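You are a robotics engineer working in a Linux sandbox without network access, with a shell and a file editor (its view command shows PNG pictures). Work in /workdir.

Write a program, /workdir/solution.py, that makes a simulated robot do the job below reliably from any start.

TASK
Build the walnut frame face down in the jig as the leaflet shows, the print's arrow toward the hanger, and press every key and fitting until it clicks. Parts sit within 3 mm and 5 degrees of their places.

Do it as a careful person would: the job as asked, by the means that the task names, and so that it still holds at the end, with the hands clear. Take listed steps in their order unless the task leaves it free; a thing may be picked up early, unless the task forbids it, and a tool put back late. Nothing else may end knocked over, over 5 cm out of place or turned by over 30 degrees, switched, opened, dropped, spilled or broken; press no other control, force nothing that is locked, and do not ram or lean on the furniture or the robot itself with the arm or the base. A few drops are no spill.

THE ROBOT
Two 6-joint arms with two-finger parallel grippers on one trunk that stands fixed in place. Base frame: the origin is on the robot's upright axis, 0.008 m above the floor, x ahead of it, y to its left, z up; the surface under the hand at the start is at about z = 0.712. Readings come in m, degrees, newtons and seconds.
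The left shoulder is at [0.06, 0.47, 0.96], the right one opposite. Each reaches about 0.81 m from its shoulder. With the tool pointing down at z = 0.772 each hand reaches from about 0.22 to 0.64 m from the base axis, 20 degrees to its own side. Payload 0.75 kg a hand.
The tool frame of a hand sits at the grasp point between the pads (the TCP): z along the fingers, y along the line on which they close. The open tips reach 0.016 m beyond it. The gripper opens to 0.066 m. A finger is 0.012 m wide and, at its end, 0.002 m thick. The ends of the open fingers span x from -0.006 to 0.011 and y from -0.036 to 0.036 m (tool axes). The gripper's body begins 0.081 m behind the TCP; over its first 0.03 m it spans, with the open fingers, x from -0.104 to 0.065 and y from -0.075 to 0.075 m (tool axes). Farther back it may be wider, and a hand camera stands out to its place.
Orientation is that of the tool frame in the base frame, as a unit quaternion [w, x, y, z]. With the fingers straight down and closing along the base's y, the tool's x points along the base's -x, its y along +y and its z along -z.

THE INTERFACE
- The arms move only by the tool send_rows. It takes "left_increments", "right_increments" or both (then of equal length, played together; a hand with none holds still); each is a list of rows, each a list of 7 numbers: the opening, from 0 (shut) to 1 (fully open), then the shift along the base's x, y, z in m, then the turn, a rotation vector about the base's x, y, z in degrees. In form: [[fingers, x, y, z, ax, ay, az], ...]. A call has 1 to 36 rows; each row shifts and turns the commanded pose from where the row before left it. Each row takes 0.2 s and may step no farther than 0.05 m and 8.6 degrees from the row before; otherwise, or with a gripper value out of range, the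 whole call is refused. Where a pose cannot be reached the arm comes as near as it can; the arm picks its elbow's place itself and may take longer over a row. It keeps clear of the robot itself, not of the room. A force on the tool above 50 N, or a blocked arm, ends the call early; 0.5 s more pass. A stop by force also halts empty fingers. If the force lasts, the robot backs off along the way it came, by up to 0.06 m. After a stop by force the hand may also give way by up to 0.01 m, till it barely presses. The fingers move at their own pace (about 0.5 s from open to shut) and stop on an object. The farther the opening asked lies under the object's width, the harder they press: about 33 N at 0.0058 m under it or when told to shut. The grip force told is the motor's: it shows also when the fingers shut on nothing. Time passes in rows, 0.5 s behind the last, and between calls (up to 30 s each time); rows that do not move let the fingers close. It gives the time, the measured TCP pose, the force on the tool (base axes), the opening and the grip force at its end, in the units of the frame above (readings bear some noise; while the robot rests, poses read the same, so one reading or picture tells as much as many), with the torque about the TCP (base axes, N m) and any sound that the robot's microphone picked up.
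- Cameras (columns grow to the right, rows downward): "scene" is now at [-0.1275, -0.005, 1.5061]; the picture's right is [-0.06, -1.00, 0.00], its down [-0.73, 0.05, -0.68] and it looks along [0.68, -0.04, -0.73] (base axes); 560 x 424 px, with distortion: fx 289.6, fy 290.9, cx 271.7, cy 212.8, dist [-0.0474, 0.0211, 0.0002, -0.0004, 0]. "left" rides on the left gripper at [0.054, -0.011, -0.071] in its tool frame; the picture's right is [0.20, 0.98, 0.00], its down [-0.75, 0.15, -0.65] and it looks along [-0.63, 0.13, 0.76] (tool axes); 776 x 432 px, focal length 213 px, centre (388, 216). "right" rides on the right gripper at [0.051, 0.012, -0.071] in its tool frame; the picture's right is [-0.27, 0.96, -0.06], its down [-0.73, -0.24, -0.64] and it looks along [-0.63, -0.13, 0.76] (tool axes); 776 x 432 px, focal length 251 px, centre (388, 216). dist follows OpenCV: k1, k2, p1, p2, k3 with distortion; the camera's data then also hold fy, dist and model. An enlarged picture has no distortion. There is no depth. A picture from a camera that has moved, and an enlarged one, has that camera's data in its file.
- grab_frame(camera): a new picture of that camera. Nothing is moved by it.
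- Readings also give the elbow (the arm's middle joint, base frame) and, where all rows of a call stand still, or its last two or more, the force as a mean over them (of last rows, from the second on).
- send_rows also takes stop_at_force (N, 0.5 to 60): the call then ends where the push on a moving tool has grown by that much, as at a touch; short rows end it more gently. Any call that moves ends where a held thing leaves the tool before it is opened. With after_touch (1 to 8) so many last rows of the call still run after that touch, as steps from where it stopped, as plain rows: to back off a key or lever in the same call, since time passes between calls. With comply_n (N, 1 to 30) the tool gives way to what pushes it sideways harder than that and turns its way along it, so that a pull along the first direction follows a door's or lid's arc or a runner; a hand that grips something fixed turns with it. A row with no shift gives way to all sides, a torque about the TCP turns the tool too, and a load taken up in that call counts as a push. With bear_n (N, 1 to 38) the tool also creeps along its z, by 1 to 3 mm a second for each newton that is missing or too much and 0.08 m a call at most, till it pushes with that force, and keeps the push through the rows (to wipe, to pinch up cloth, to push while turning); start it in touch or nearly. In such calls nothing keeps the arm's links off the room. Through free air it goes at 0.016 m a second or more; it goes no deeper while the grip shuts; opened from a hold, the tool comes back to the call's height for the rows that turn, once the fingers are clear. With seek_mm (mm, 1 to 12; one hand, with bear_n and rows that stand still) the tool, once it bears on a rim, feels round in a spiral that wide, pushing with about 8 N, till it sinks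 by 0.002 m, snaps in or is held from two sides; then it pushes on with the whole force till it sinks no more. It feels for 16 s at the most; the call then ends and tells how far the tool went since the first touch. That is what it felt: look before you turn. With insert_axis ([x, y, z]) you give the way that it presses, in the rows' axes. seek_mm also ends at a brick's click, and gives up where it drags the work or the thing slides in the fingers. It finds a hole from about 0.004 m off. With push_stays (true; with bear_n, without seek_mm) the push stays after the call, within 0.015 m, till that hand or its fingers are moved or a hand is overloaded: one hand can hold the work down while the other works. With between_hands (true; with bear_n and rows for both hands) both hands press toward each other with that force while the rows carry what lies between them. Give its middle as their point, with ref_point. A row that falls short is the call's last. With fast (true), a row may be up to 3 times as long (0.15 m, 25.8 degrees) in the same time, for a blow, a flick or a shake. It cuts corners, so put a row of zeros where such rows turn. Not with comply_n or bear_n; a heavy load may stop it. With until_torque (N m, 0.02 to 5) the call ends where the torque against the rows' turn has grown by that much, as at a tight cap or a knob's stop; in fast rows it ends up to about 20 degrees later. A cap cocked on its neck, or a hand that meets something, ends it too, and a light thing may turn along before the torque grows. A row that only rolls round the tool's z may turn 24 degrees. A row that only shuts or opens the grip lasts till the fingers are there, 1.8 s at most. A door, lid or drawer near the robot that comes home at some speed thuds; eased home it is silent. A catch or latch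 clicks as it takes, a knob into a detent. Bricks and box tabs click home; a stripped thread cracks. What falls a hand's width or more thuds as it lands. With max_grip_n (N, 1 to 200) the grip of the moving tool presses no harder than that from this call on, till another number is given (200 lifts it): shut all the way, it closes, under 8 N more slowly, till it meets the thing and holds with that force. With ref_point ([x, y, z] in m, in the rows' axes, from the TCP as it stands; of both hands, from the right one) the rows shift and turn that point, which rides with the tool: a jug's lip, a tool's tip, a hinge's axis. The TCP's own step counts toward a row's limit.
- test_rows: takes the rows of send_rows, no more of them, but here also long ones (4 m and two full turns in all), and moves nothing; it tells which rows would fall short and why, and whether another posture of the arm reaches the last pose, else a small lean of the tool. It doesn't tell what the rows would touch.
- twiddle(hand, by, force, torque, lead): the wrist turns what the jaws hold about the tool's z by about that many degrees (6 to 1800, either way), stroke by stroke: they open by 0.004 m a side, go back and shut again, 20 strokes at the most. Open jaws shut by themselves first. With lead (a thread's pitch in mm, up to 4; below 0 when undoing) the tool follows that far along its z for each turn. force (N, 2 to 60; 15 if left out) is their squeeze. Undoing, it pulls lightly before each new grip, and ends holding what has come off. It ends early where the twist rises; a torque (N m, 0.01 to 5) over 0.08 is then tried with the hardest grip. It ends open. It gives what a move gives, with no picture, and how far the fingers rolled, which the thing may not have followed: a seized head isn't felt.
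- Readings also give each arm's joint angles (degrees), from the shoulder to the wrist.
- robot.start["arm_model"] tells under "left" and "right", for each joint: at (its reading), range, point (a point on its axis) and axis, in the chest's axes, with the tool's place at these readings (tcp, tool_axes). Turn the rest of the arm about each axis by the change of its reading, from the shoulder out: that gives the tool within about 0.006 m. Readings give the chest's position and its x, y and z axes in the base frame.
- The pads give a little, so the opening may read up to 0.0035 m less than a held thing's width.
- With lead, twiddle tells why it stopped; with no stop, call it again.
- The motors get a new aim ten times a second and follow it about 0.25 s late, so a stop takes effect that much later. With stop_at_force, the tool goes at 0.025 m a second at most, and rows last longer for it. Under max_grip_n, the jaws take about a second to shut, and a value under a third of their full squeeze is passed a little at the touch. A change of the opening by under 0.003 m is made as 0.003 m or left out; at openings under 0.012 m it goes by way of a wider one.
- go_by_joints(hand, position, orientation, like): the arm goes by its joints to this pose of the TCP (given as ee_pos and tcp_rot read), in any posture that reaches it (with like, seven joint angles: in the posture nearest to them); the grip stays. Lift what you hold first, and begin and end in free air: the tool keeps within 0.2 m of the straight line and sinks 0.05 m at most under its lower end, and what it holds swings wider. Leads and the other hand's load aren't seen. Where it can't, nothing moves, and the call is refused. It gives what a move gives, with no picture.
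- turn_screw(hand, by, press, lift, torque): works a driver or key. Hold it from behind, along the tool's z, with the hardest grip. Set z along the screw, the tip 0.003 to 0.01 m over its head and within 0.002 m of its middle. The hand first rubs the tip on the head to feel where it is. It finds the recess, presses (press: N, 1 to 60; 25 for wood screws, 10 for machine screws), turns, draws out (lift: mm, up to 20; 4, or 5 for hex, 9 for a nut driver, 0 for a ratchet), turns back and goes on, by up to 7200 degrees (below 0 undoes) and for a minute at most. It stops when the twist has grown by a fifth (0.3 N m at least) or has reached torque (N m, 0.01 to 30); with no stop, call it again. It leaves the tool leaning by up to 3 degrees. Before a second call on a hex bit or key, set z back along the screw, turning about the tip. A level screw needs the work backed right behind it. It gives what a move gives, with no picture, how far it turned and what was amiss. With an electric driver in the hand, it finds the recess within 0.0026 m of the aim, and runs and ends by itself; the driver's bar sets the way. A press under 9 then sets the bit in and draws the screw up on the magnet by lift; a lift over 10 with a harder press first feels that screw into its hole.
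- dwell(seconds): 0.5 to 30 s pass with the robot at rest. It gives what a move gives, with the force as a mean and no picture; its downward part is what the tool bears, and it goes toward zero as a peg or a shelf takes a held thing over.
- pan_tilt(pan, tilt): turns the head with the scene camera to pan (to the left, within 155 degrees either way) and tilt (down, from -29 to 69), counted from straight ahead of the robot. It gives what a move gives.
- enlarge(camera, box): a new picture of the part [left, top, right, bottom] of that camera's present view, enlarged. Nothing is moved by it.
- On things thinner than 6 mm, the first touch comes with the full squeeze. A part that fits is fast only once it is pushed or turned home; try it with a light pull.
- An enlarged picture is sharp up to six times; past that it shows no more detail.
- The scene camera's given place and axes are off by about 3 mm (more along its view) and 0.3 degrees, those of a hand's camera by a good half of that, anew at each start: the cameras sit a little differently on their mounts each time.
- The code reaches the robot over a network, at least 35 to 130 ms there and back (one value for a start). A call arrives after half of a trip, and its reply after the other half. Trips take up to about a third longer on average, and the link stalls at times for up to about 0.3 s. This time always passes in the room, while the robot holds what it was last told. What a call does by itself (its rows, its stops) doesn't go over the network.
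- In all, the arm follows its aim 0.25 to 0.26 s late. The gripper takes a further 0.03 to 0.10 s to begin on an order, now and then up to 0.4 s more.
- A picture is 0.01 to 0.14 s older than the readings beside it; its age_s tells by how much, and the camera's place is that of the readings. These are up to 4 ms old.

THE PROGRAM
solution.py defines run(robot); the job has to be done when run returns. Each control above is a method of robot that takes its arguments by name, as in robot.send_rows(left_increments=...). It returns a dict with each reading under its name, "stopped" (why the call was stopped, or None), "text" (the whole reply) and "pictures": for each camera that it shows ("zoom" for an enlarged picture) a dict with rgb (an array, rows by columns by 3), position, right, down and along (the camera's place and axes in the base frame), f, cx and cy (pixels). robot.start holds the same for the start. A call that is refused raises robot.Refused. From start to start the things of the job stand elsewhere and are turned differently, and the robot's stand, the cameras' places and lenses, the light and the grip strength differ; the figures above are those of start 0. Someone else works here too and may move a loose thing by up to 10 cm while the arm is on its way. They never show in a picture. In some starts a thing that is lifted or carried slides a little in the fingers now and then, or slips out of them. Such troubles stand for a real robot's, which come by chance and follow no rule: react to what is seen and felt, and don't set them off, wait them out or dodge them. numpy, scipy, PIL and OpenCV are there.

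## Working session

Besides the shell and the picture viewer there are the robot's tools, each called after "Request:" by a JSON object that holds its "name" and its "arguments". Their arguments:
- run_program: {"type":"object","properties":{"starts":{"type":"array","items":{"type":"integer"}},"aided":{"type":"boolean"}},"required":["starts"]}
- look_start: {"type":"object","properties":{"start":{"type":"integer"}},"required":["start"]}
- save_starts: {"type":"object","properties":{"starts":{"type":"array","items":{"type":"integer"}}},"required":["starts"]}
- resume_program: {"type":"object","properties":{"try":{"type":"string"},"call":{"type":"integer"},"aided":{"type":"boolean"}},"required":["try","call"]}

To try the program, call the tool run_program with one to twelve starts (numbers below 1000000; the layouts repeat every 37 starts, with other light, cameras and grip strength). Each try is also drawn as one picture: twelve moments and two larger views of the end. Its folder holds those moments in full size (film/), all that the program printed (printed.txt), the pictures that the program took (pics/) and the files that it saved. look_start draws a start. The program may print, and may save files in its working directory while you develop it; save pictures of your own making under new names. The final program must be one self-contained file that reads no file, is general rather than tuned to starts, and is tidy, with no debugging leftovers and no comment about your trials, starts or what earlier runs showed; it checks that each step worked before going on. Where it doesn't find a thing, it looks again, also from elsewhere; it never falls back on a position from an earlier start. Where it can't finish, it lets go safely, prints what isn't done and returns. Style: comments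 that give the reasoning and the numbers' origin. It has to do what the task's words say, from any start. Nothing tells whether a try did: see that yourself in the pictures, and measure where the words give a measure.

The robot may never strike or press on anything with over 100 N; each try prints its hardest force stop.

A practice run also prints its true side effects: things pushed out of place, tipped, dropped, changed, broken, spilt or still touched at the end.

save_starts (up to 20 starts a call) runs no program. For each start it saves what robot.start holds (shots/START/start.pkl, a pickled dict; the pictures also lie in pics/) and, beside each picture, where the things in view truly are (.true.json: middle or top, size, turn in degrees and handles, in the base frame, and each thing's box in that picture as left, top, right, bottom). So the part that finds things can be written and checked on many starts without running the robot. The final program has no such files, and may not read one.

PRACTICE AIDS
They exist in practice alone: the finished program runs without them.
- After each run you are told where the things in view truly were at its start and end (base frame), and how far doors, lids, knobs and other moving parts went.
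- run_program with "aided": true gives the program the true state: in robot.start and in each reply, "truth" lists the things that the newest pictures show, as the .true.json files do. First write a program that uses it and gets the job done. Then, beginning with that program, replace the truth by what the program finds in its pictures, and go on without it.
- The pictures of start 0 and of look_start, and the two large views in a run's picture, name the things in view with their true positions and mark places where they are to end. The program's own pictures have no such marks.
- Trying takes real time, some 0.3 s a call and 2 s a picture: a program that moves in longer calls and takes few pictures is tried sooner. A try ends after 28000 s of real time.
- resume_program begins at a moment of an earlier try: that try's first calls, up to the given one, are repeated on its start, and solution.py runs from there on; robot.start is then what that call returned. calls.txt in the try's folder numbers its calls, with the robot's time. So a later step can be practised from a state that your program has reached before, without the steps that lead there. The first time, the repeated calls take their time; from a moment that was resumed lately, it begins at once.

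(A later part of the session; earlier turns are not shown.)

View /workdir/v/m.png

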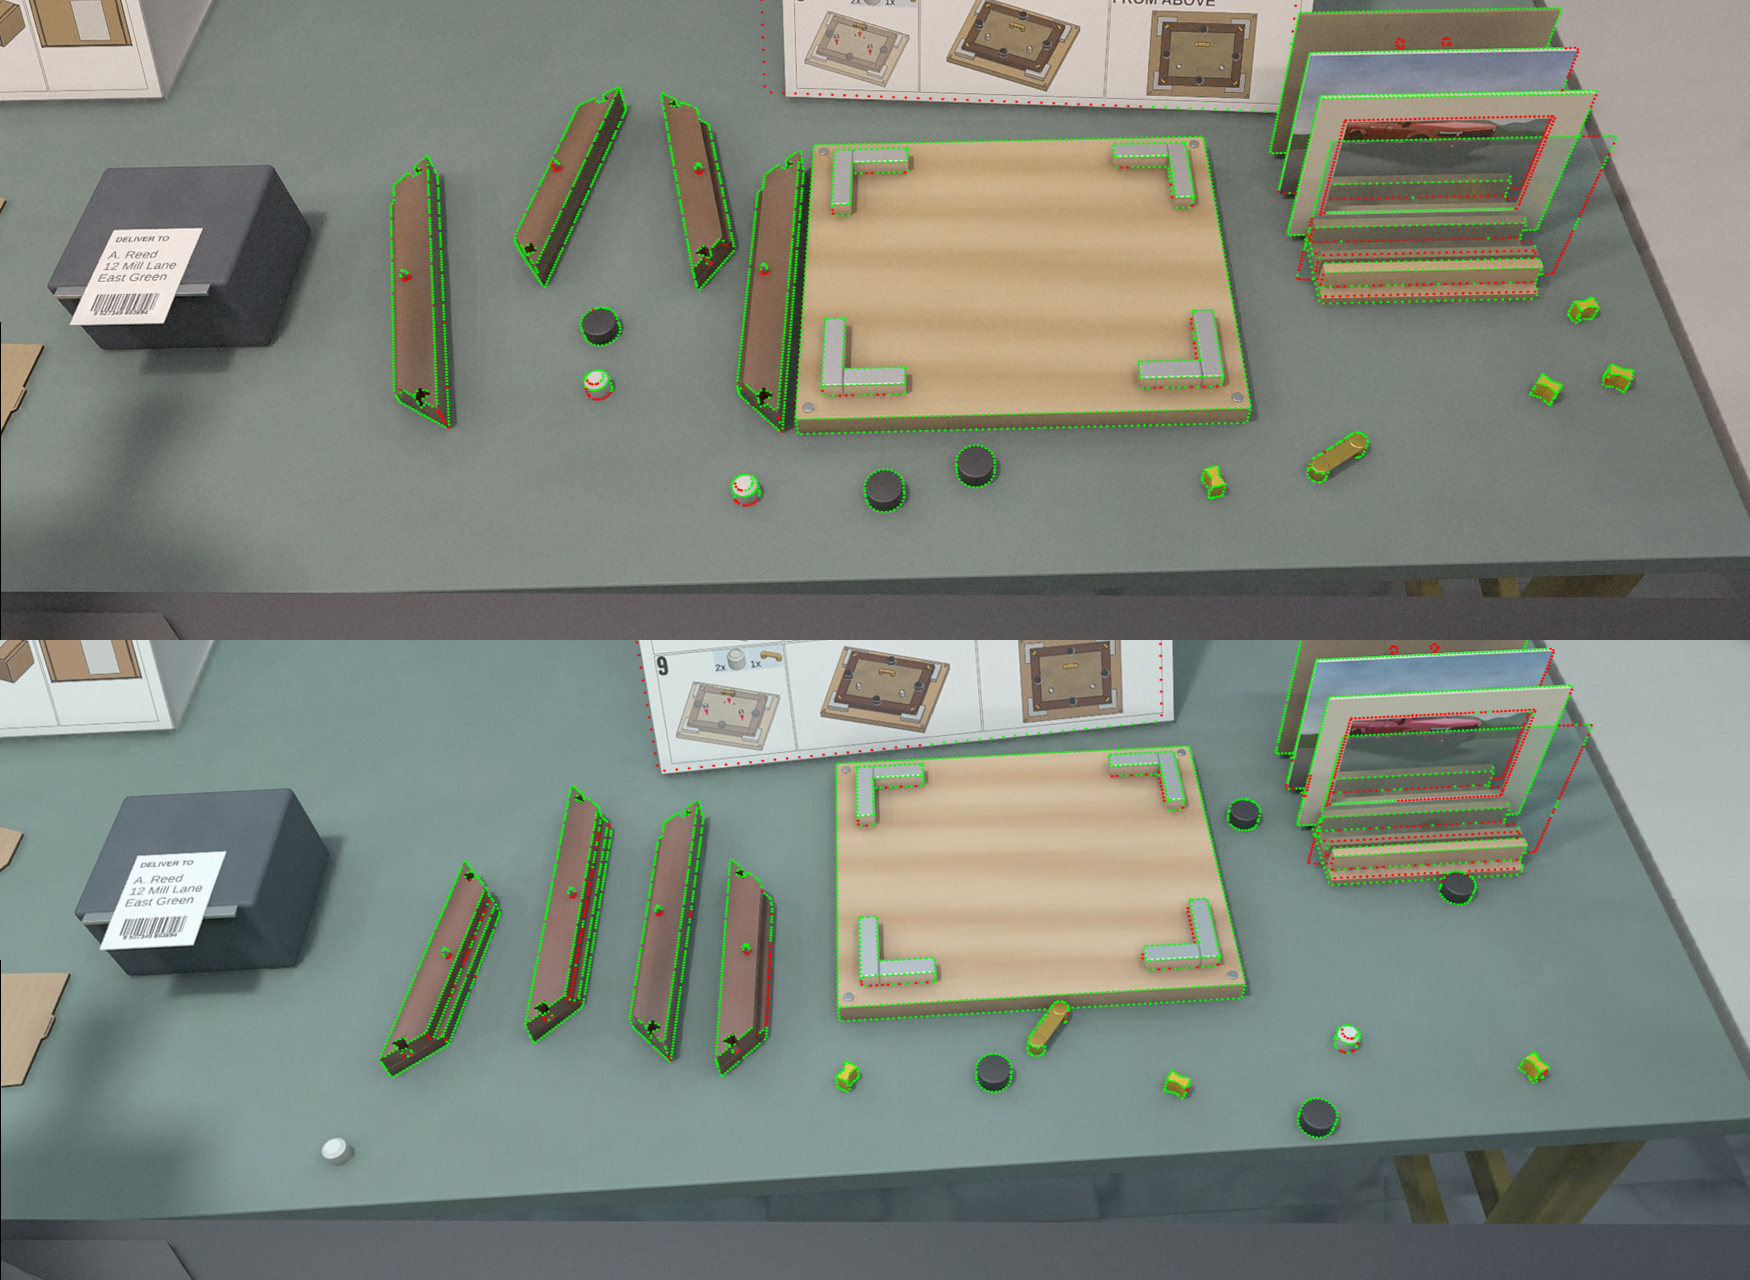

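```bash
cd /workdir && ls src exp && cat src/10_geometry.py src/20_shapes.py
```

```text
exp:
base.py
data.py
dev.py
e1.py
e2.py
e3.py
e4.py
e5.py
e6.py
e7.py
f1.py
f10.py
f11.py
f12.py
f13.py
f14.py
f2.py
f3.py
f4.py
f5.py
f6.py
f7.py
f8.py
f9.py
hook.py
jigs.pkl
kin.py
lib.py
ortho.py
plot.py

src:
10_geometry.py
20_shapes.py
30_vision.py
40_kinematics.py
50_arm.py
60_bench.py
import copy
import functools
import itertools
import math

import cv2
import numpy as np
from scipy.optimize import least_squares
from scipy.spatial import ConvexHull

MM = 0.001
DEG = math.pi / 180
EX, EY, EZ = np.eye(3)


# ---------------------------------------------------------------------------------------------
# Geometry. A pose is a 4 x 4 matrix; lengths are in metres and angles in radians.
# ---------------------------------------------------------------------------------------------

def norm(v):
    return np.linalg.norm(v, axis=-1)


def unit(v):
    v = np.asarray(v, float)
    return v / np.maximum(norm(v), 1e-12)[..., None]


def wrap(angle, period=2 * math.pi):
    return (angle + period / 2) % period - period / 2


def rot(vector):
    return cv2.Rodrigues(np.array(vector, float))[0]


def rotvec(R):
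    sine = np.array([R[2, 1] - R[1, 2], R[0, 2] - R[2, 0], R[1, 0] - R[0, 1]]) / 2
    if np.trace(R[:3, :3]) > 2.9999:        # OpenCV rounds such small turns down to none
        return sine
    return cv2.Rodrigues(np.array(R[:3, :3], float))[0].ravel()


def pose(R=np.eye(3), p=(0, 0, 0)):
    T = np.eye(4)
    T[:3, :3], T[:3, 3] = R, p
    return T


def shift(p):
    return pose(p=p)


def turn(vector):
    return pose(rot(vector))


def inv(T):
    return pose(T[:3, :3].T, -T[:3, :3].T @ T[:3, 3])


def apply(T, points):
    return np.asarray(points, float) @ T[:3, :3].T + T[:3, 3]


def nudged(T, twist):
    """T shifted by twist[:3] and turned about its own origin by twist[3:], in the outer axes."""
    return pose(rot(twist[3:]) @ T[:3, :3], T[:3, 3] + twist[:3])


def difference(A, B):
    """The twist that takes pose B to pose A."""
    return np.r_[A[:3, 3] - B[:3, 3], rotvec(A[:3, :3] @ B[:3, :3].T)]


def flat(x, y, z, yaw):
    return pose(rot(EZ * yaw), (x, y, z))


def yaw_of(T):
    return math.atan2(T[1, 0] - T[0, 1], T[0, 0] + T[1, 1])


def tilt_of(T):
    return math.acos(np.clip(T[2, 2], -1, 1))


def orthonormal(R):
    U, _, V = np.linalg.svd(R)
    return U @ V


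class Solid:
    """A convex piece of one material: the hull of some points."""

    def __init__(self, points, material):
        self.points = points = np.asarray(points, float)
        self.material = MATERIALS.index(material)
        hull = ConvexHull(points)
        normals = hull.equations[:, :3]
        face = np.argmax(normals @ normals.T > 0.99999, axis=1)
        planes = hull.equations[np.unique(face)]
        self.normals, self.offsets = planes[:, :3], planes[:, 3]
        edges = {tuple(sorted(np.delete(hull.simplices[i], k)))
                 for i in range(len(face)) for k, j in enumerate(hull.neighbors[i])
                 if face[i] != face[j]}
        self.edges = points[np.array(sorted(edges))]
        self.low, self.high = points.min(0), points.max(0)
        self.centre = (self.low + self.high) / 2
        self.radius = norm(points - self.centre).max()

    def distance(self, points):
        """Signed distance to the nearest face plane: a lower bound that is negative inside."""
        return (points @ self.normals.T + self.offsets).max(-1)


class Shape:
    """Convex pieces, with points (and directions) sampled along their edges."""

    def __init__(self, solids, spacing):
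        self.solids = solids
        points, directions = [], []
        for a, b in np.concatenate([s.edges for s in solids]):
            n = max(1, int(norm(b - a) / spacing + 0.37))
            points.append(a + np.outer((np.arange(n) + 0.5) / n, b - a))
            directions.append(np.tile(unit(b - a), (n, 1)))
        self.points, self.directions = np.concatenate(points), np.concatenate(directions)
        self.corners = np.concatenate([s.points for s in solids])
        self.low, self.high = self.corners.min(0), self.corners.max(0)
        self.centre = (self.low + self.high) / 2
        self.radius = norm(self.corners - self.centre).max()


class Body:
    """A shape at a pose: in the base frame, or in the tool frame of the hand that has it."""

    def __init__(self, kind, shape, T, hand=None):
        self.kind, self.shape, self.T, self.hand = kind, shape, T, hand

    @property
    def middle(self):
        return apply(self.T, self.shape.centre)

    def distance(self, points, limit=0.03):
        local = apply(inv(self.T), points)
        out = np.full(len(local), limit)
        near = np.flatnonzero(((local > self.shape.low - limit) & (local < self.shape.high + limit)).all(1))
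        if len(near):
            out[near] = np.minimum(limit, np.min([s.distance(local[near]) for s in self.shape.solids], 0))
        return out


# ---------------------------------------------------------------------------------------------
# The kit. Sizes are in mm for a 228 x 178 mm frame, taken from enlarged pictures of the parts.
# The whole kit is larger or smaller by one common scale, which is measured at run time.
# ---------------------------------------------------------------------------------------------

# Typical colours. Only the direction of the colour step across an edge is relied on.
COLOURS = {"table": (88, 116, 105), "ply": (185, 155, 110), "steel": (175, 170, 165),
           "walnut": (85, 58, 48), "brass": (170, 138, 35), "black": (36, 36, 38),
           "white": (205, 205, 200), "card": (200, 195, 175), "board": (118, 100, 68),
           "glass": (120, 150, 140), "finger": (22, 22, 22), "unknown": (100, 100, 100)}
MATERIALS = list(COLOURS)

DIM = dict(plate_x=120, plate_y=145, plate_z=17.6, stop_x=90.2, stop_y=115.2, stop_w=12.7, stop_l=40, stop_z=12,
           long=228, short=178, width=30, top=24, ledge=11.8, height=24, notch_at=16.8, notch_a=2.9, notch_b=5.1,
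           notch_d=7.9, stud_at=17, stud_r=2.2, stud_z=8, key_l=6.8, key_a=2.5, key_b=4.4, key_z=14,
           button_r=12, button_z=12, buffer_r=8, buffer_t=5.3, buffer_m=11, buffer_z=14,
           boss_at=16, boss_r=6, boss_z=11, bar_lo=9, bar_hi=10.8, bar_w=5.9, tooth=2.5,
           sheet_x=64, sheet_y=89, sheet_z=3, pane_z=2.5, window_x=45, window_y=70, hanger_x=40, buffer_x=-44, buffer_y=60,
           rack_x=80, rack_y=75, rack_z=8, rail_in=3.5, rail_out=11.5, rail_z=24, slot=40,
           tip_a=-1.1, tip_b=8.8, tip_z=16, tip_t=1.7, root_a=-24.6, root_b=21.7, root_t=31.6, root_in=6.4, tip_in=0)


def box(x, y, z):
    return np.array(list(itertools.product(x, y, z)), float)


def prism(outline, z0, z1):
    return np.array([(x, y, z) for z in (z0, z1) for x, y in outline], float)


def lathe(profile, x=0.0, y=0.0, sides=28):
    a = np.arange(sides) * 2 * math.pi / sides
    return np.array([(x + r * c, y + r * s, z) for r, z in profile for c, s in zip(np.cos(a), np.sin(a))])


def stud(x, y, z, height):
    D = DIM
    return lathe([(D["stud_r"], z), (D["stud_r"], z + height - 2.5), (1.2, z + height)], x, y, 16), "steel"


def jig_pieces():
    """Origin in the middle of the plate's top; the long sides run along y."""
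    D = DIM
    pieces = [(box((-D["plate_x"], D["plate_x"]), (-D["plate_y"], D["plate_y"]), (-D["plate_z"], 0)), "ply")]
    x, y, w, l, z = D["stop_x"], D["stop_y"], D["stop_w"], D["stop_l"], D["stop_z"]
    for sign in itertools.product((1, -1), (1, -1), (1,)):
        for heights, material in (((0, z - 0.1), "ply"), ((z - 0.1, z), "steel")):    # their sides mirror the plate
            pieces.append((box((x - l, x + w), (y, y + w), heights) * sign, material))
            pieces.append((box((x, x + w), (y - l, y), heights) * sign, material))
    return pieces


def moulding_pieces(length):
    """Origin in the middle of the outer bottom edge; x along it, y toward the frame's middle."""
    D = DIM
    h, w, t = length / 2, D["width"], D["top"]
    pieces = [(prism([(-h, 0), (h, 0), (h - w, w), (w - h, w)], 0, D["ledge"]), "walnut")]

    def mitre(along, deep):
        return h - (along + deep) / 2 ** 0.5, (along - deep) / 2 ** 0.5

    c, a, b, d = D["notch_at"], D["notch_a"], D["notch_b"], D["notch_d"]
    p, q = mitre(c - b, d), mitre(c + b, d)
    outlines = [[(h, 0), mitre(c - a, 0), p, (p[0], 0)], [mitre(c + a, 0), (h - t, t), (q[0] - 6, t), q]]
    outlines += [[(-x, y) for x, y in o] for o in outlines]
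    half = [(p[0], 0), p, q, (q[0] - 6, t)]
    outlines.append(half + [(-x, y) for x, y in half])
    pieces += [(prism(o, D["ledge"], D["height"]), "walnut") for o in outlines]
    return pieces + [stud(0, D["stud_at"], D["height"], D["stud_z"])]


def key_pieces():
    D = DIM
    l, a, b = D["key_l"], D["key_a"], D["key_b"]
    return [(prism([(0, -a), (s * l, -b), (s * l, b), (0, a)], 0, D["key_z"]), "brass") for s in (1, -1)]


def hanger_pieces():
    """Two bosses on the x axis and a bar between them, with its teeth toward -y."""
    D = DIM
    w = D["bar_w"]
    pieces = [(lathe([(D["boss_r"], 0), (D["boss_r"], D["boss_z"])], s * D["boss_at"]), "brass") for s in (1, -1)]
    pieces.append((box((-D["boss_at"], D["boss_at"]), (D["tooth"] - w, w), (D["bar_lo"], D["bar_hi"])), "brass"))
    pieces.append((box((-D["boss_at"], D["boss_at"]), (-w, D["tooth"] - w), (D["bar_lo"], D["bar_hi"])), "unknown"))
    return pieces


def sheet_pieces(kind):
    """Origin in the middle of the face that will lie down; x toward the edge that will be the top."""
    D = DIM
    x, y, z = D["sheet_x"], D["sheet_y"], (0, D["pane_z" if kind == "pane" else "sheet_z"])
    if kind == "mount":
        a, b = D["window_x"], D["window_y"]
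        return [(box(xs, ys, z) * (s, s, 1), "card") for xs, ys in (((a, x), (-y, y)), ((-a, a), (b, y))) for s in (1, -1)]
    pieces = [(box((-x, x), (-y, y), z), {"pane": "glass", "print": "white", "backing": "board"}[kind])]
    if kind == "backing":
        spots = (D["hanger_x"], D["boss_at"]), (D["buffer_x"], D["buffer_y"])
        pieces += [stud(a, s * b, z[1], 6) for a, b in spots for s in (1, -1)]
    return pieces


def rack_pieces():
    """A base with a pair of rails for each of four slots. Origin in the middle of its bottom."""
    D = DIM
    y = (-D["rack_y"], D["rack_y"])
    rails = [box(k * D["slot"] + s * np.array([D["rail_in"], D["rail_out"]]), y, (D["rack_z"], D["rail_z"]))
             for k in (-1.5, -0.5, 0.5, 1.5) for s in (1, -1)]
    return [(p, "ply") for p in [box((-D["rack_x"], D["rack_x"]), y, (0, D["rack_z"]))] + rails]


@functools.lru_cache(maxsize=None)
def make_shape(kind, scale):
    D = DIM
    pieces, spacing = {
        "jig": lambda: (jig_pieces(), 4),
        "long": lambda: (moulding_pieces(D["long"]), 2.5),
        "short": lambda: (moulding_pieces(D["short"]), 2.5),
        "key": lambda: (key_pieces(), 1),
        "button": lambda: ([(lathe([(D["button_r"] - 0.7, 0), (D["button_r"], 0.7), (D["button_r"], D["button_z"] - 0.7), (D["button_r"] - 0.7, D["button_z"])]), "black")], 2),
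        "buffer": lambda: ([(lathe([(D["buffer_r"], 0), (D["buffer_r"], D["buffer_m"]), (D["buffer_t"], D["buffer_z"])]), "white")], 1.5),
        "hanger": lambda: (hanger_pieces(), 1.5),
        "rack": lambda: (rack_pieces(), 5),
    }.get(kind, lambda: (sheet_pieces(kind), 3))()
    return Shape([Solid(p * scale * MM, m) for p, m in pieces], spacing * scale * MM)


@functools.lru_cache(maxsize=None)
def finger_shape(opening):
    """Both fingers in the tool frame: an exact tip, and a generous hull that only hides things."""
    D = DIM
    solids = []
    for side in (1, -1):
        def section(z, grow=0.0):
            k = (D["tip_z"] - z) / 66
            return box((D["tip_a"] + k * (D["root_a"] - D["tip_a"]) - grow, D["tip_b"] + k * (D["root_b"] - D["tip_b"]) + grow),
                       (D["tip_in"] + k * D["root_in"], D["tip_t"] + k * (D["root_t"] - D["tip_t"]) + grow), (z,))
        for points, material in ((np.r_[section(D["tip_z"]), section(-15)], "finger"),
                                 (np.r_[section(-15), section(-48, 4), section(-80, -4)], "unknown")):
            solids.append(Solid((points * MM + EY * opening / 2) * (1, side, 1), material))
    return Shape(solids, 1.2 * MM)
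```

```bash
cd /workdir && cat src/30_vision.py src/40_kinematics.py
```

```text
# ---------------------------------------------------------------------------------------------
# Vision. The models' visible edges are drawn into a picture, and poses are moved until these
# edges lie on the picture's own.
# ---------------------------------------------------------------------------------------------

TABLE, FINGER, UNKNOWN, GLASS = (MATERIALS.index(m) for m in ("table", "finger", "unknown", "glass"))
# Log brightness (played down, since shadows change it), red - green and yellow - blue.
OPPONENT = np.array([[0.12, 0.12, 0.12], [1, -1, 0], [0.5, 0.5, -1]], np.float32)


def opponent(rgb):
    return np.log(np.asarray(rgb, np.float32) + 10) @ OPPONENT.T


LOOKS = opponent([COLOURS[m] for m in MATERIALS])


class View:
    """A picture without distortion. T is the pose of what carries the camera, mount its pose on that."""

    def __init__(self, picture, T=None, mount=np.eye(4), hand=None):
        self.rgb = picture["rgb"].astype(np.float32)
        self.size = np.array(self.rgb.shape[1::-1])
        self.f, self.centre = picture["f"], np.array([picture["cx"], picture["cy"]]) - 0.5
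        self.T = camera_pose(picture) if T is None else T
        self.mount, self.hand = mount, hand

    @property
    def camera(self):
        return self.T @ self.mount

    def outer(self, body):
        """Camera from the frame in which the body's pose is given."""
        return inv(self.mount if body.hand is not None and body.hand == self.hand else self.camera)

    def pixels(self, X):
        return self.centre + self.f * X[..., :2] / np.maximum(X[..., 2:], 1e-4)

    def project(self, points):
        return self.pixels(apply(inv(self.camera), points))

    def rays(self, uv):
        xy = (np.asarray(uv, float) - self.centre) / self.f
        return np.concatenate([xy, np.ones_like(xy[..., :1])], -1)

    def on_plane(self, uv, z):
        C = self.camera
        d = self.rays(uv) @ C[:3, :3].T
        return C[:3, 3] + d * (z - C[2, 3]) / np.minimum(d[..., 2:], -1e-3)

    def inside(self, uv, margin=0):
        return ((uv >= margin) & (uv <= self.size - 1 - margin)).all(-1)

    def sample(self, uv):
        return cv2.remap(self.rgb, uv.astype(np.float32), None, cv2.INTER_LINEAR, borderMode=cv2.BORDER_REPLICATE)

    def cast(self, bodies, uv):
        """Depth, material and normal of what each pixel would show; the table where nothing is hit."""
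        rays = self.rays(uv)
        n = len(rays)
        depth, material, normal = np.full(n, 9.0), np.full(n, TABLE), np.zeros((n, 3))
        length2 = (rays ** 2).sum(1)
        for body in bodies:
            T = self.outer(body) @ body.T
            c = apply(T, body.shape.centre)
            near = np.flatnonzero(c @ c - (rays @ c) ** 2 / length2 < body.shape.radius ** 2)
            if not len(near):
                continue
            eye, local = inv(T)[:3, 3], rays[near] @ T[:3, :3]
            for solid in body.shape.solids:
                c = solid.centre - eye
                some = np.flatnonzero(c @ c - (local @ c) ** 2 / length2[near] < solid.radius ** 2)
                if not len(some):
                    continue
                slope = local[some] @ solid.normals.T + 1e-15
                t = -(solid.normals @ eye + solid.offsets) / slope
                entries = np.where(slope < 0, t, -9)
                face, entry = entries.argmax(1), entries.max(1)
                index = near[some]
                hit = (entry <= np.where(slope > 0, t, 9).min(1)) & (entry > 0) & (entry < depth[index])
                index = index[hit]
                depth[index], material[index] = entry[hit], solid.material
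                normal[index] = solid.normals[face[hit]] @ T[:3, :3].T
        return depth, material, normal


class Edges:
    """The edge points of one body that should show in a view, among the other bodies."""

    def __init__(self, view, body, bodies, spacing=3.0):
        self.view, self.body = view, body
        T = view.outer(body) @ body.T
        X = apply(T, body.shape.points)
        uv = view.pixels(X)
        index = np.flatnonzero((X[:, 2] > 0.02) & view.inside(uv, 4))
        X, uv = X[index], uv[index]
        step = view.pixels(X + 1e-4 * body.shape.directions[index] @ T[:3, :3].T) - uv
        normal = unit(step)[:, ::-1] * (1, -1)
        solid = [b for b in bodies if b is body or b.kind != "pane"]      # the pane hides nothing
        keep = np.flatnonzero(view.cast(solid, uv)[0] > X[:, 2] - 0.4 * MM)
        index, X, uv, normal = index[keep], X[keep], uv[keep], normal[keep]
        # What lies just beside each point, and a little farther out, tells what kind of edge it is.
        beside = uv + np.array([-3, -0.2, 0.2, 3])[:, None, None] * normal
        depth, material, facing = view.cast(solid, beside.reshape(-1, 2))
        depth, material, facing = depth.reshape(4, -1), material.reshape(4, -1), facing.reshape(4, -1, 3)
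        alike = (facing[:-1] * facing[1:]).sum(-1)
        border = material[1] != material[2]
        crease = (alike[1] < 0.85) & (alike[0] > 0.9) & (alike[2] > 0.9)
        blind = (material == UNKNOWN) | ((material == FINGER) & (body.kind != "fingers"))
        keep = np.flatnonzero((border | (crease & (body.kind != "fingers"))) & ~blind.any(0))
        cell = np.floor(uv[keep] / spacing) @ (1, 4096)
        keep = keep[np.unique(cell, return_index=True)[1]]
        self.index, self.X, self.uv, self.normal = index[keep], X[keep], uv[keep], normal[keep]
        self.border = border[keep]
        self.step = LOOKS[material[2, keep]] - LOOKS[material[1, keep]]
        self.step[(material[1:3, keep] == GLASS).any(0)] = 0

    def __len__(self):
        return len(self.index)

    def measure(self, reach, count=4):
        """Along each normal, find the likeliest few edges: their offsets (pixels) and merits (0 to 1)."""
        r = int(reach) + 4
        along = self.normal[:, ::-1] * (1, -1)
        grid = self.uv[:, None] + np.arange(-r, r + 1)[:, None] * self.normal[:, None]
        profile = np.mean([self.view.sample(grid + k * along[:, None]) for k in (-2, -1, 0, 1, 2)], 0)
        change = profile[:, 2:] - profile[:, :-2]
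        grey = change.mean(-1, keepdims=True)
        slope = np.sqrt(grey[..., 0] ** 2 + 2 * ((change - grey) ** 2).sum(-1))
        before, peak, after = slope[:, 1:-3], slope[:, 2:-2], slope[:, 3:-1]
        # A contrast of a fifth counts as half a sure edge; grain gives about a twentieth.
        contrast = peak / (profile[:, 3:-3].mean(-1) + 25)
        merit = contrast ** 2 / (contrast ** 2 + 0.12 ** 2) * ((peak >= before) & (peak > after))
        looks = opponent(profile)
        seen = (looks[:, 6:] + looks[:, 5:-1] - looks[:, 1:-5] - looks[:, :-6]) / 2
        size = (self.step ** 2).sum(1)[:, None]
        agrees = (seen * self.step[:, None]).sum(-1) / np.maximum(size, 1e-6)
        merit *= np.where(size > 0.02, np.clip(0.15 + agrees / 0.45, 0.03, 1), 0.7)
        best = np.argsort(-merit, 1)[:, :count]
        before, peak, after, self.merit = (np.take_along_axis(a, best, 1) for a in (before, peak, after, merit))
        self.offset = best - (r - 3) + np.clip((after - before) / np.maximum(4 * peak - 2 * before - 2 * after, 1e-6), -.5, .5)

    def support(self, within=1.2):
        """For each point, how surely the picture has an edge there."""
        return (self.merit * (np.abs(self.offset) < within + 0.25 * MM * self.view.f / self.X[:, 2:])).max(1)

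    def gradient(self):
        """Pixels along the normal for each metre that a point moves, in camera axes."""
        X, n = self.X, self.normal
        return self.view.f / X[:, 2:] * np.c_[n, -(n * X[:, :2]).sum(1) / X[:, 2]]

    def jacobian(self, outer, T):
        """Pixels along the normal for a twist of pose T, which is given in the frame `outer`."""
        g = self.gradient() @ outer[:3, :3]
        return np.c_[g, np.cross(apply(inv(outer), self.X) - T[:3, 3], g)]


def spread(xy=0.0, z=0.0, tilt=0.0, yaw=0.0):
    """Standard deviations of a pose, given in mm and degrees, as columns of twists."""
    return np.diag([xy * MM, xy * MM, z * MM, tilt * DEG, tilt * DEG, yaw * DEG])


def fit(views, bodies, used, free, reaches=(12, 4)):
    """Move the free things until the used bodies' edges match the views.

    free lists (things, spread): bodies or views that move together, and how far they may be off.
    Returns, for each used body, the share of its edge points found in the pictures and their number.
    """
    start = [[thing.T.copy() for thing in things] for things, _ in free]
    cuts = np.cumsum([0] + [s.shape[1] for _, s in free])
    z = np.zeros(cuts[-1])
    found = {body: [np.zeros(0)] for body in used}
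    for reach in reaches:
        sets = [e for e in (Edges(v, b, bodies) for v in views for b in used) if len(e)]
        if not sets:
            break
        blocks = []
        for e in sets:
            e.measure(reach)
            J = np.zeros((len(e), len(z)))
            for k, (things, basis) in enumerate(free):
                rides = e.body.hand is not None and e.body.hand == e.view.hand
                sign = (e.body in things) - (e.view in things and not rides)
                if sign:
                    J[:, cuts[k]:cuts[k + 1]] = sign * e.jacobian(e.view.outer(e.body), things[0].T) @ basis
            blocks.append(J)
        J = np.concatenate(blocks)
        offset, merit = np.concatenate([e.offset for e in sets]), np.concatenate([e.merit for e in sets])
        # An edge is good to a third of a pixel and the model to 0.15 mm. Neighbouring points share
        # these errors, so that a body counts for about 25 independent points at most.
        noise = np.concatenate([np.hypot(0.35, 0.15 * MM * e.view.f / e.X[:, 2]) for e in sets])
        share = np.concatenate([np.full(len(e), 1 / (3 + len(e) / 25)) for e in sets])
        z0 = z.copy()
        for width in np.geomspace(reach * 0.7, 0.7, 14):
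            sigma = np.hypot(width, noise)[:, None]
            w = merit * np.exp(-0.5 * ((offset - (J @ (z - z0))[:, None]) / sigma) ** 2)
            total = w.sum(1)
            aim = (w * offset).sum(1) / (total + 1e-12) + J @ z0
            w = total / (total + 0.25) * share / (noise ** 2 + (0.2 * width) ** 2)
            z = np.linalg.solve((J.T * w) @ J + np.eye(len(z)), (J.T * w) @ aim)
        fit.information = (J.T * w) @ J + np.eye(len(z))
        for k, (things, basis) in enumerate(free):
            move = nudged(start[k][0], basis @ z[cuts[k]:cuts[k + 1]]) @ inv(start[k][0])
            for thing, T in zip(things, start[k]):
                thing.T = move @ T
        found = {body: [np.zeros(0)] for body in used}
        for e, block in zip(sets, blocks):
            e.offset = e.offset - (block @ (z - z0))[:, None]
            found[e.body].append(e.support() > 0.3)
    found = {body: np.concatenate(f) for body, f in found.items()}
    return {body: (f.sum() / max(len(f), 1), len(f)) for body, f in found.items()}


def slide(view, sets, reach, coarse=2):
    """The pixel shift, up to reach, at which these edge points match best, and that match (0 to 1)."""
    if getattr(view, "coarse", None) != coarse:
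        small = cv2.resize(view.rgb, None, fx=1 / coarse, fy=1 / coarse, interpolation=cv2.INTER_AREA)
        looks = cv2.GaussianBlur(opponent(small), (0, 0), 1.0)
        view.coarse = coarse
        view.slopes = np.dstack([cv2.Sobel(looks, -1, 1, 0), cv2.Sobel(looks, -1, 0, 1)]) * (3.2 / 8)
    uv, normal, step = (np.concatenate([getattr(e, a) for e in sets]) for a in ("uv", "normal", "step"))
    size = (step ** 2).sum(1)
    some = np.flatnonzero(size > 0.02)
    if len(some) < 8:
        return np.zeros(2), 0.0
    some = some[::len(some) // 120 + 1]
    r = int(reach / coarse) + 1
    padded = np.pad(view.slopes, ((r, r + 1), (r, r + 1), (0, 0)))
    score = np.zeros((2 * r + 1, 2 * r + 1), np.float32)
    for i in some:
        u, v = np.round((uv[i] + 0.5) / coarse - 0.5).astype(int)
        weights = (np.outer(normal[i], step[i]).ravel() / size[i]).astype(np.float32)
        score += np.clip(padded[v:v + 2 * r + 1, u:u + 2 * r + 1] @ weights, -0.2, 0.5)
    v, u = np.unravel_index(score.argmax(), score.shape)
    return (np.array([u, v]) - r) * float(coarse), float(score.max()) / len(some) / 0.5


def aim_camera(view, bodies, used, reach, rolls=(0,), scales=(1,)):
    """A coarse search for the camera's own error: all shifts, at some rolls and distances."""
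    T0, best = view.T, (-1, view.T)
    eye, focus = view.camera[:3, 3], np.mean([b.middle for b in used], 0)
    for roll, scale in itertools.product(rolls, scales):
        view.T = shift(focus + (eye - focus) * scale) @ turn(unit(focus - eye) * roll * DEG) @ shift(-eye) @ T0
        sets = [Edges(view, b, bodies, 6) for b in used]
        move, score = slide(view, sets, reach)
        if score > best[0] and sum(map(len, sets)):
            mean = np.concatenate([e.uv for e in sets]).mean(0)
            a, b = unit(view.rays([mean + move, mean]))
            best = score, view.camera @ turn(np.cross(a, b)) @ inv(view.mount)
    view.T = best[1]
    return best[0]


def camera_pose(picture):
    return pose(orthonormal(np.c_[picture["right"], picture["down"], picture["along"]]), picture["position"])


def read_pose(reply, side):
    w, *v = reply[side + "_tcp_rot"]
    return pose(rot(2 * math.atan2(norm(v), w) * unit(v)), reply[side + "_ee_pos"])



def stitched(pictures):
    """One view from enlarged tiles that were taken from one place."""
    f = pictures[0]["f"]
    corners = np.array([(np.array(c) - (p["cx"], p["cy"])) * f / p["f"]
                        for p in pictures for c in ((0, 0), p["rgb"].shape[1::-1])])
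    origin, size = corners.min(0), tuple(np.ptp(corners, axis=0).astype(int).tolist())
    rgb = np.zeros((size[1], size[0], 3), np.uint8)
    for p in pictures:
        k = f / p["f"]
        M = np.c_[k * np.eye(2), k * (0.5 - np.array([p["cx"], p["cy"]])) - origin - 0.5]
        covered = cv2.warpAffine(np.ones(p["rgb"].shape[:2], np.uint8), M, size, flags=cv2.INTER_NEAREST) > 0
        rgb[covered] = cv2.warpAffine(p["rgb"], M, size, flags=cv2.INTER_CUBIC, borderMode=cv2.BORDER_REPLICATE)[covered]
    return View(dict(pictures[0], rgb=rgb, cx=-origin[0], cy=-origin[1]))


# ---------------------------------------------------------------------------------------------
# Kinematics of one arm, from robot.start["arm_model"].
# ---------------------------------------------------------------------------------------------

JOINTS = [0, 1, 3, 4, 5, 6]     # the third of the seven joints that are listed never moves


def cross(a, b):
    return a[..., [1, 2, 0]] * b[..., [2, 0, 1]] - a[..., [2, 0, 1]] * b[..., [1, 2, 0]]


class Chain:
    def __init__(self, start, side):
        model = start["arm_model"][side]
        chest = pose(np.array(start["chest axes"]).T, start["chest position"])
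        self.at = np.radians(model["at"])[JOINTS]
        self.low, self.high = np.radians(model["range"])[JOINTS].T
        self.points = apply(chest, np.array(model["point"])[JOINTS])
        self.axes = unit(np.array(model["axis"])[JOINTS] @ chest[:3, :3].T)
        self.home = chest @ pose(orthonormal(np.array(model["tool_axes"]).T), model["tcp"])

    def bent(self, errors):
        """The chain with its joints' zeros, its foot, its two long links and its tool a little off."""
        other = copy.copy(self)
        stretch = np.zeros((6, 3))
        stretch[2:] += errors[12] * unit(self.points[2] - self.points[1])
        stretch[3:] += errors[13] * unit(self.points[4] - self.points[2])
        foot = nudged(shift(self.points[1]), errors[6:12]) @ shift(-self.points[1])
        other.at = self.at - errors[:6]
        other.points, other.axes = apply(foot, self.points + stretch), self.axes @ foot[:3, :3].T
        other.home = foot @ shift(stretch[5]) @ self.home @ nudged(np.eye(4), errors[14:20])
        return other

    def links(self, q):
        """The tool's pose, a point on each joint's axis, and these axes."""
        R, t = np.eye(3), np.zeros(3)
        points, axes = np.empty((6, 3)), np.empty((6, 3))
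        for i, (point, axis) in enumerate(zip(self.points, self.axes)):
            points[i], axes[i] = R @ point + t, R @ axis
            R = R @ cv2.Rodrigues(axis * (q[i] - self.at[i]))[0]
            t = points[i] - R @ point
        return pose(R, t) @ self.home, points, axes

    def tool(self, q):
        return self.links(q)[0]

    def jacobian(self, q):
        T, points, axes = self.links(q)
        return T, np.r_[cross(axes, T[:3, 3] - points).T, axes.T]

    def solve(self, T, q):
        """The joint angles near q that give the pose T, or None."""
        for _ in range(30):
            now, J = self.jacobian(q)
            error = difference(T, now)
            if np.abs(error).max() < 2e-6:
                return q
            step = np.linalg.solve(J.T @ J + 1e-6 * np.eye(6), J.T @ error)
            q = q + step * min(1, 0.5 / np.abs(step).max())
        return None
```

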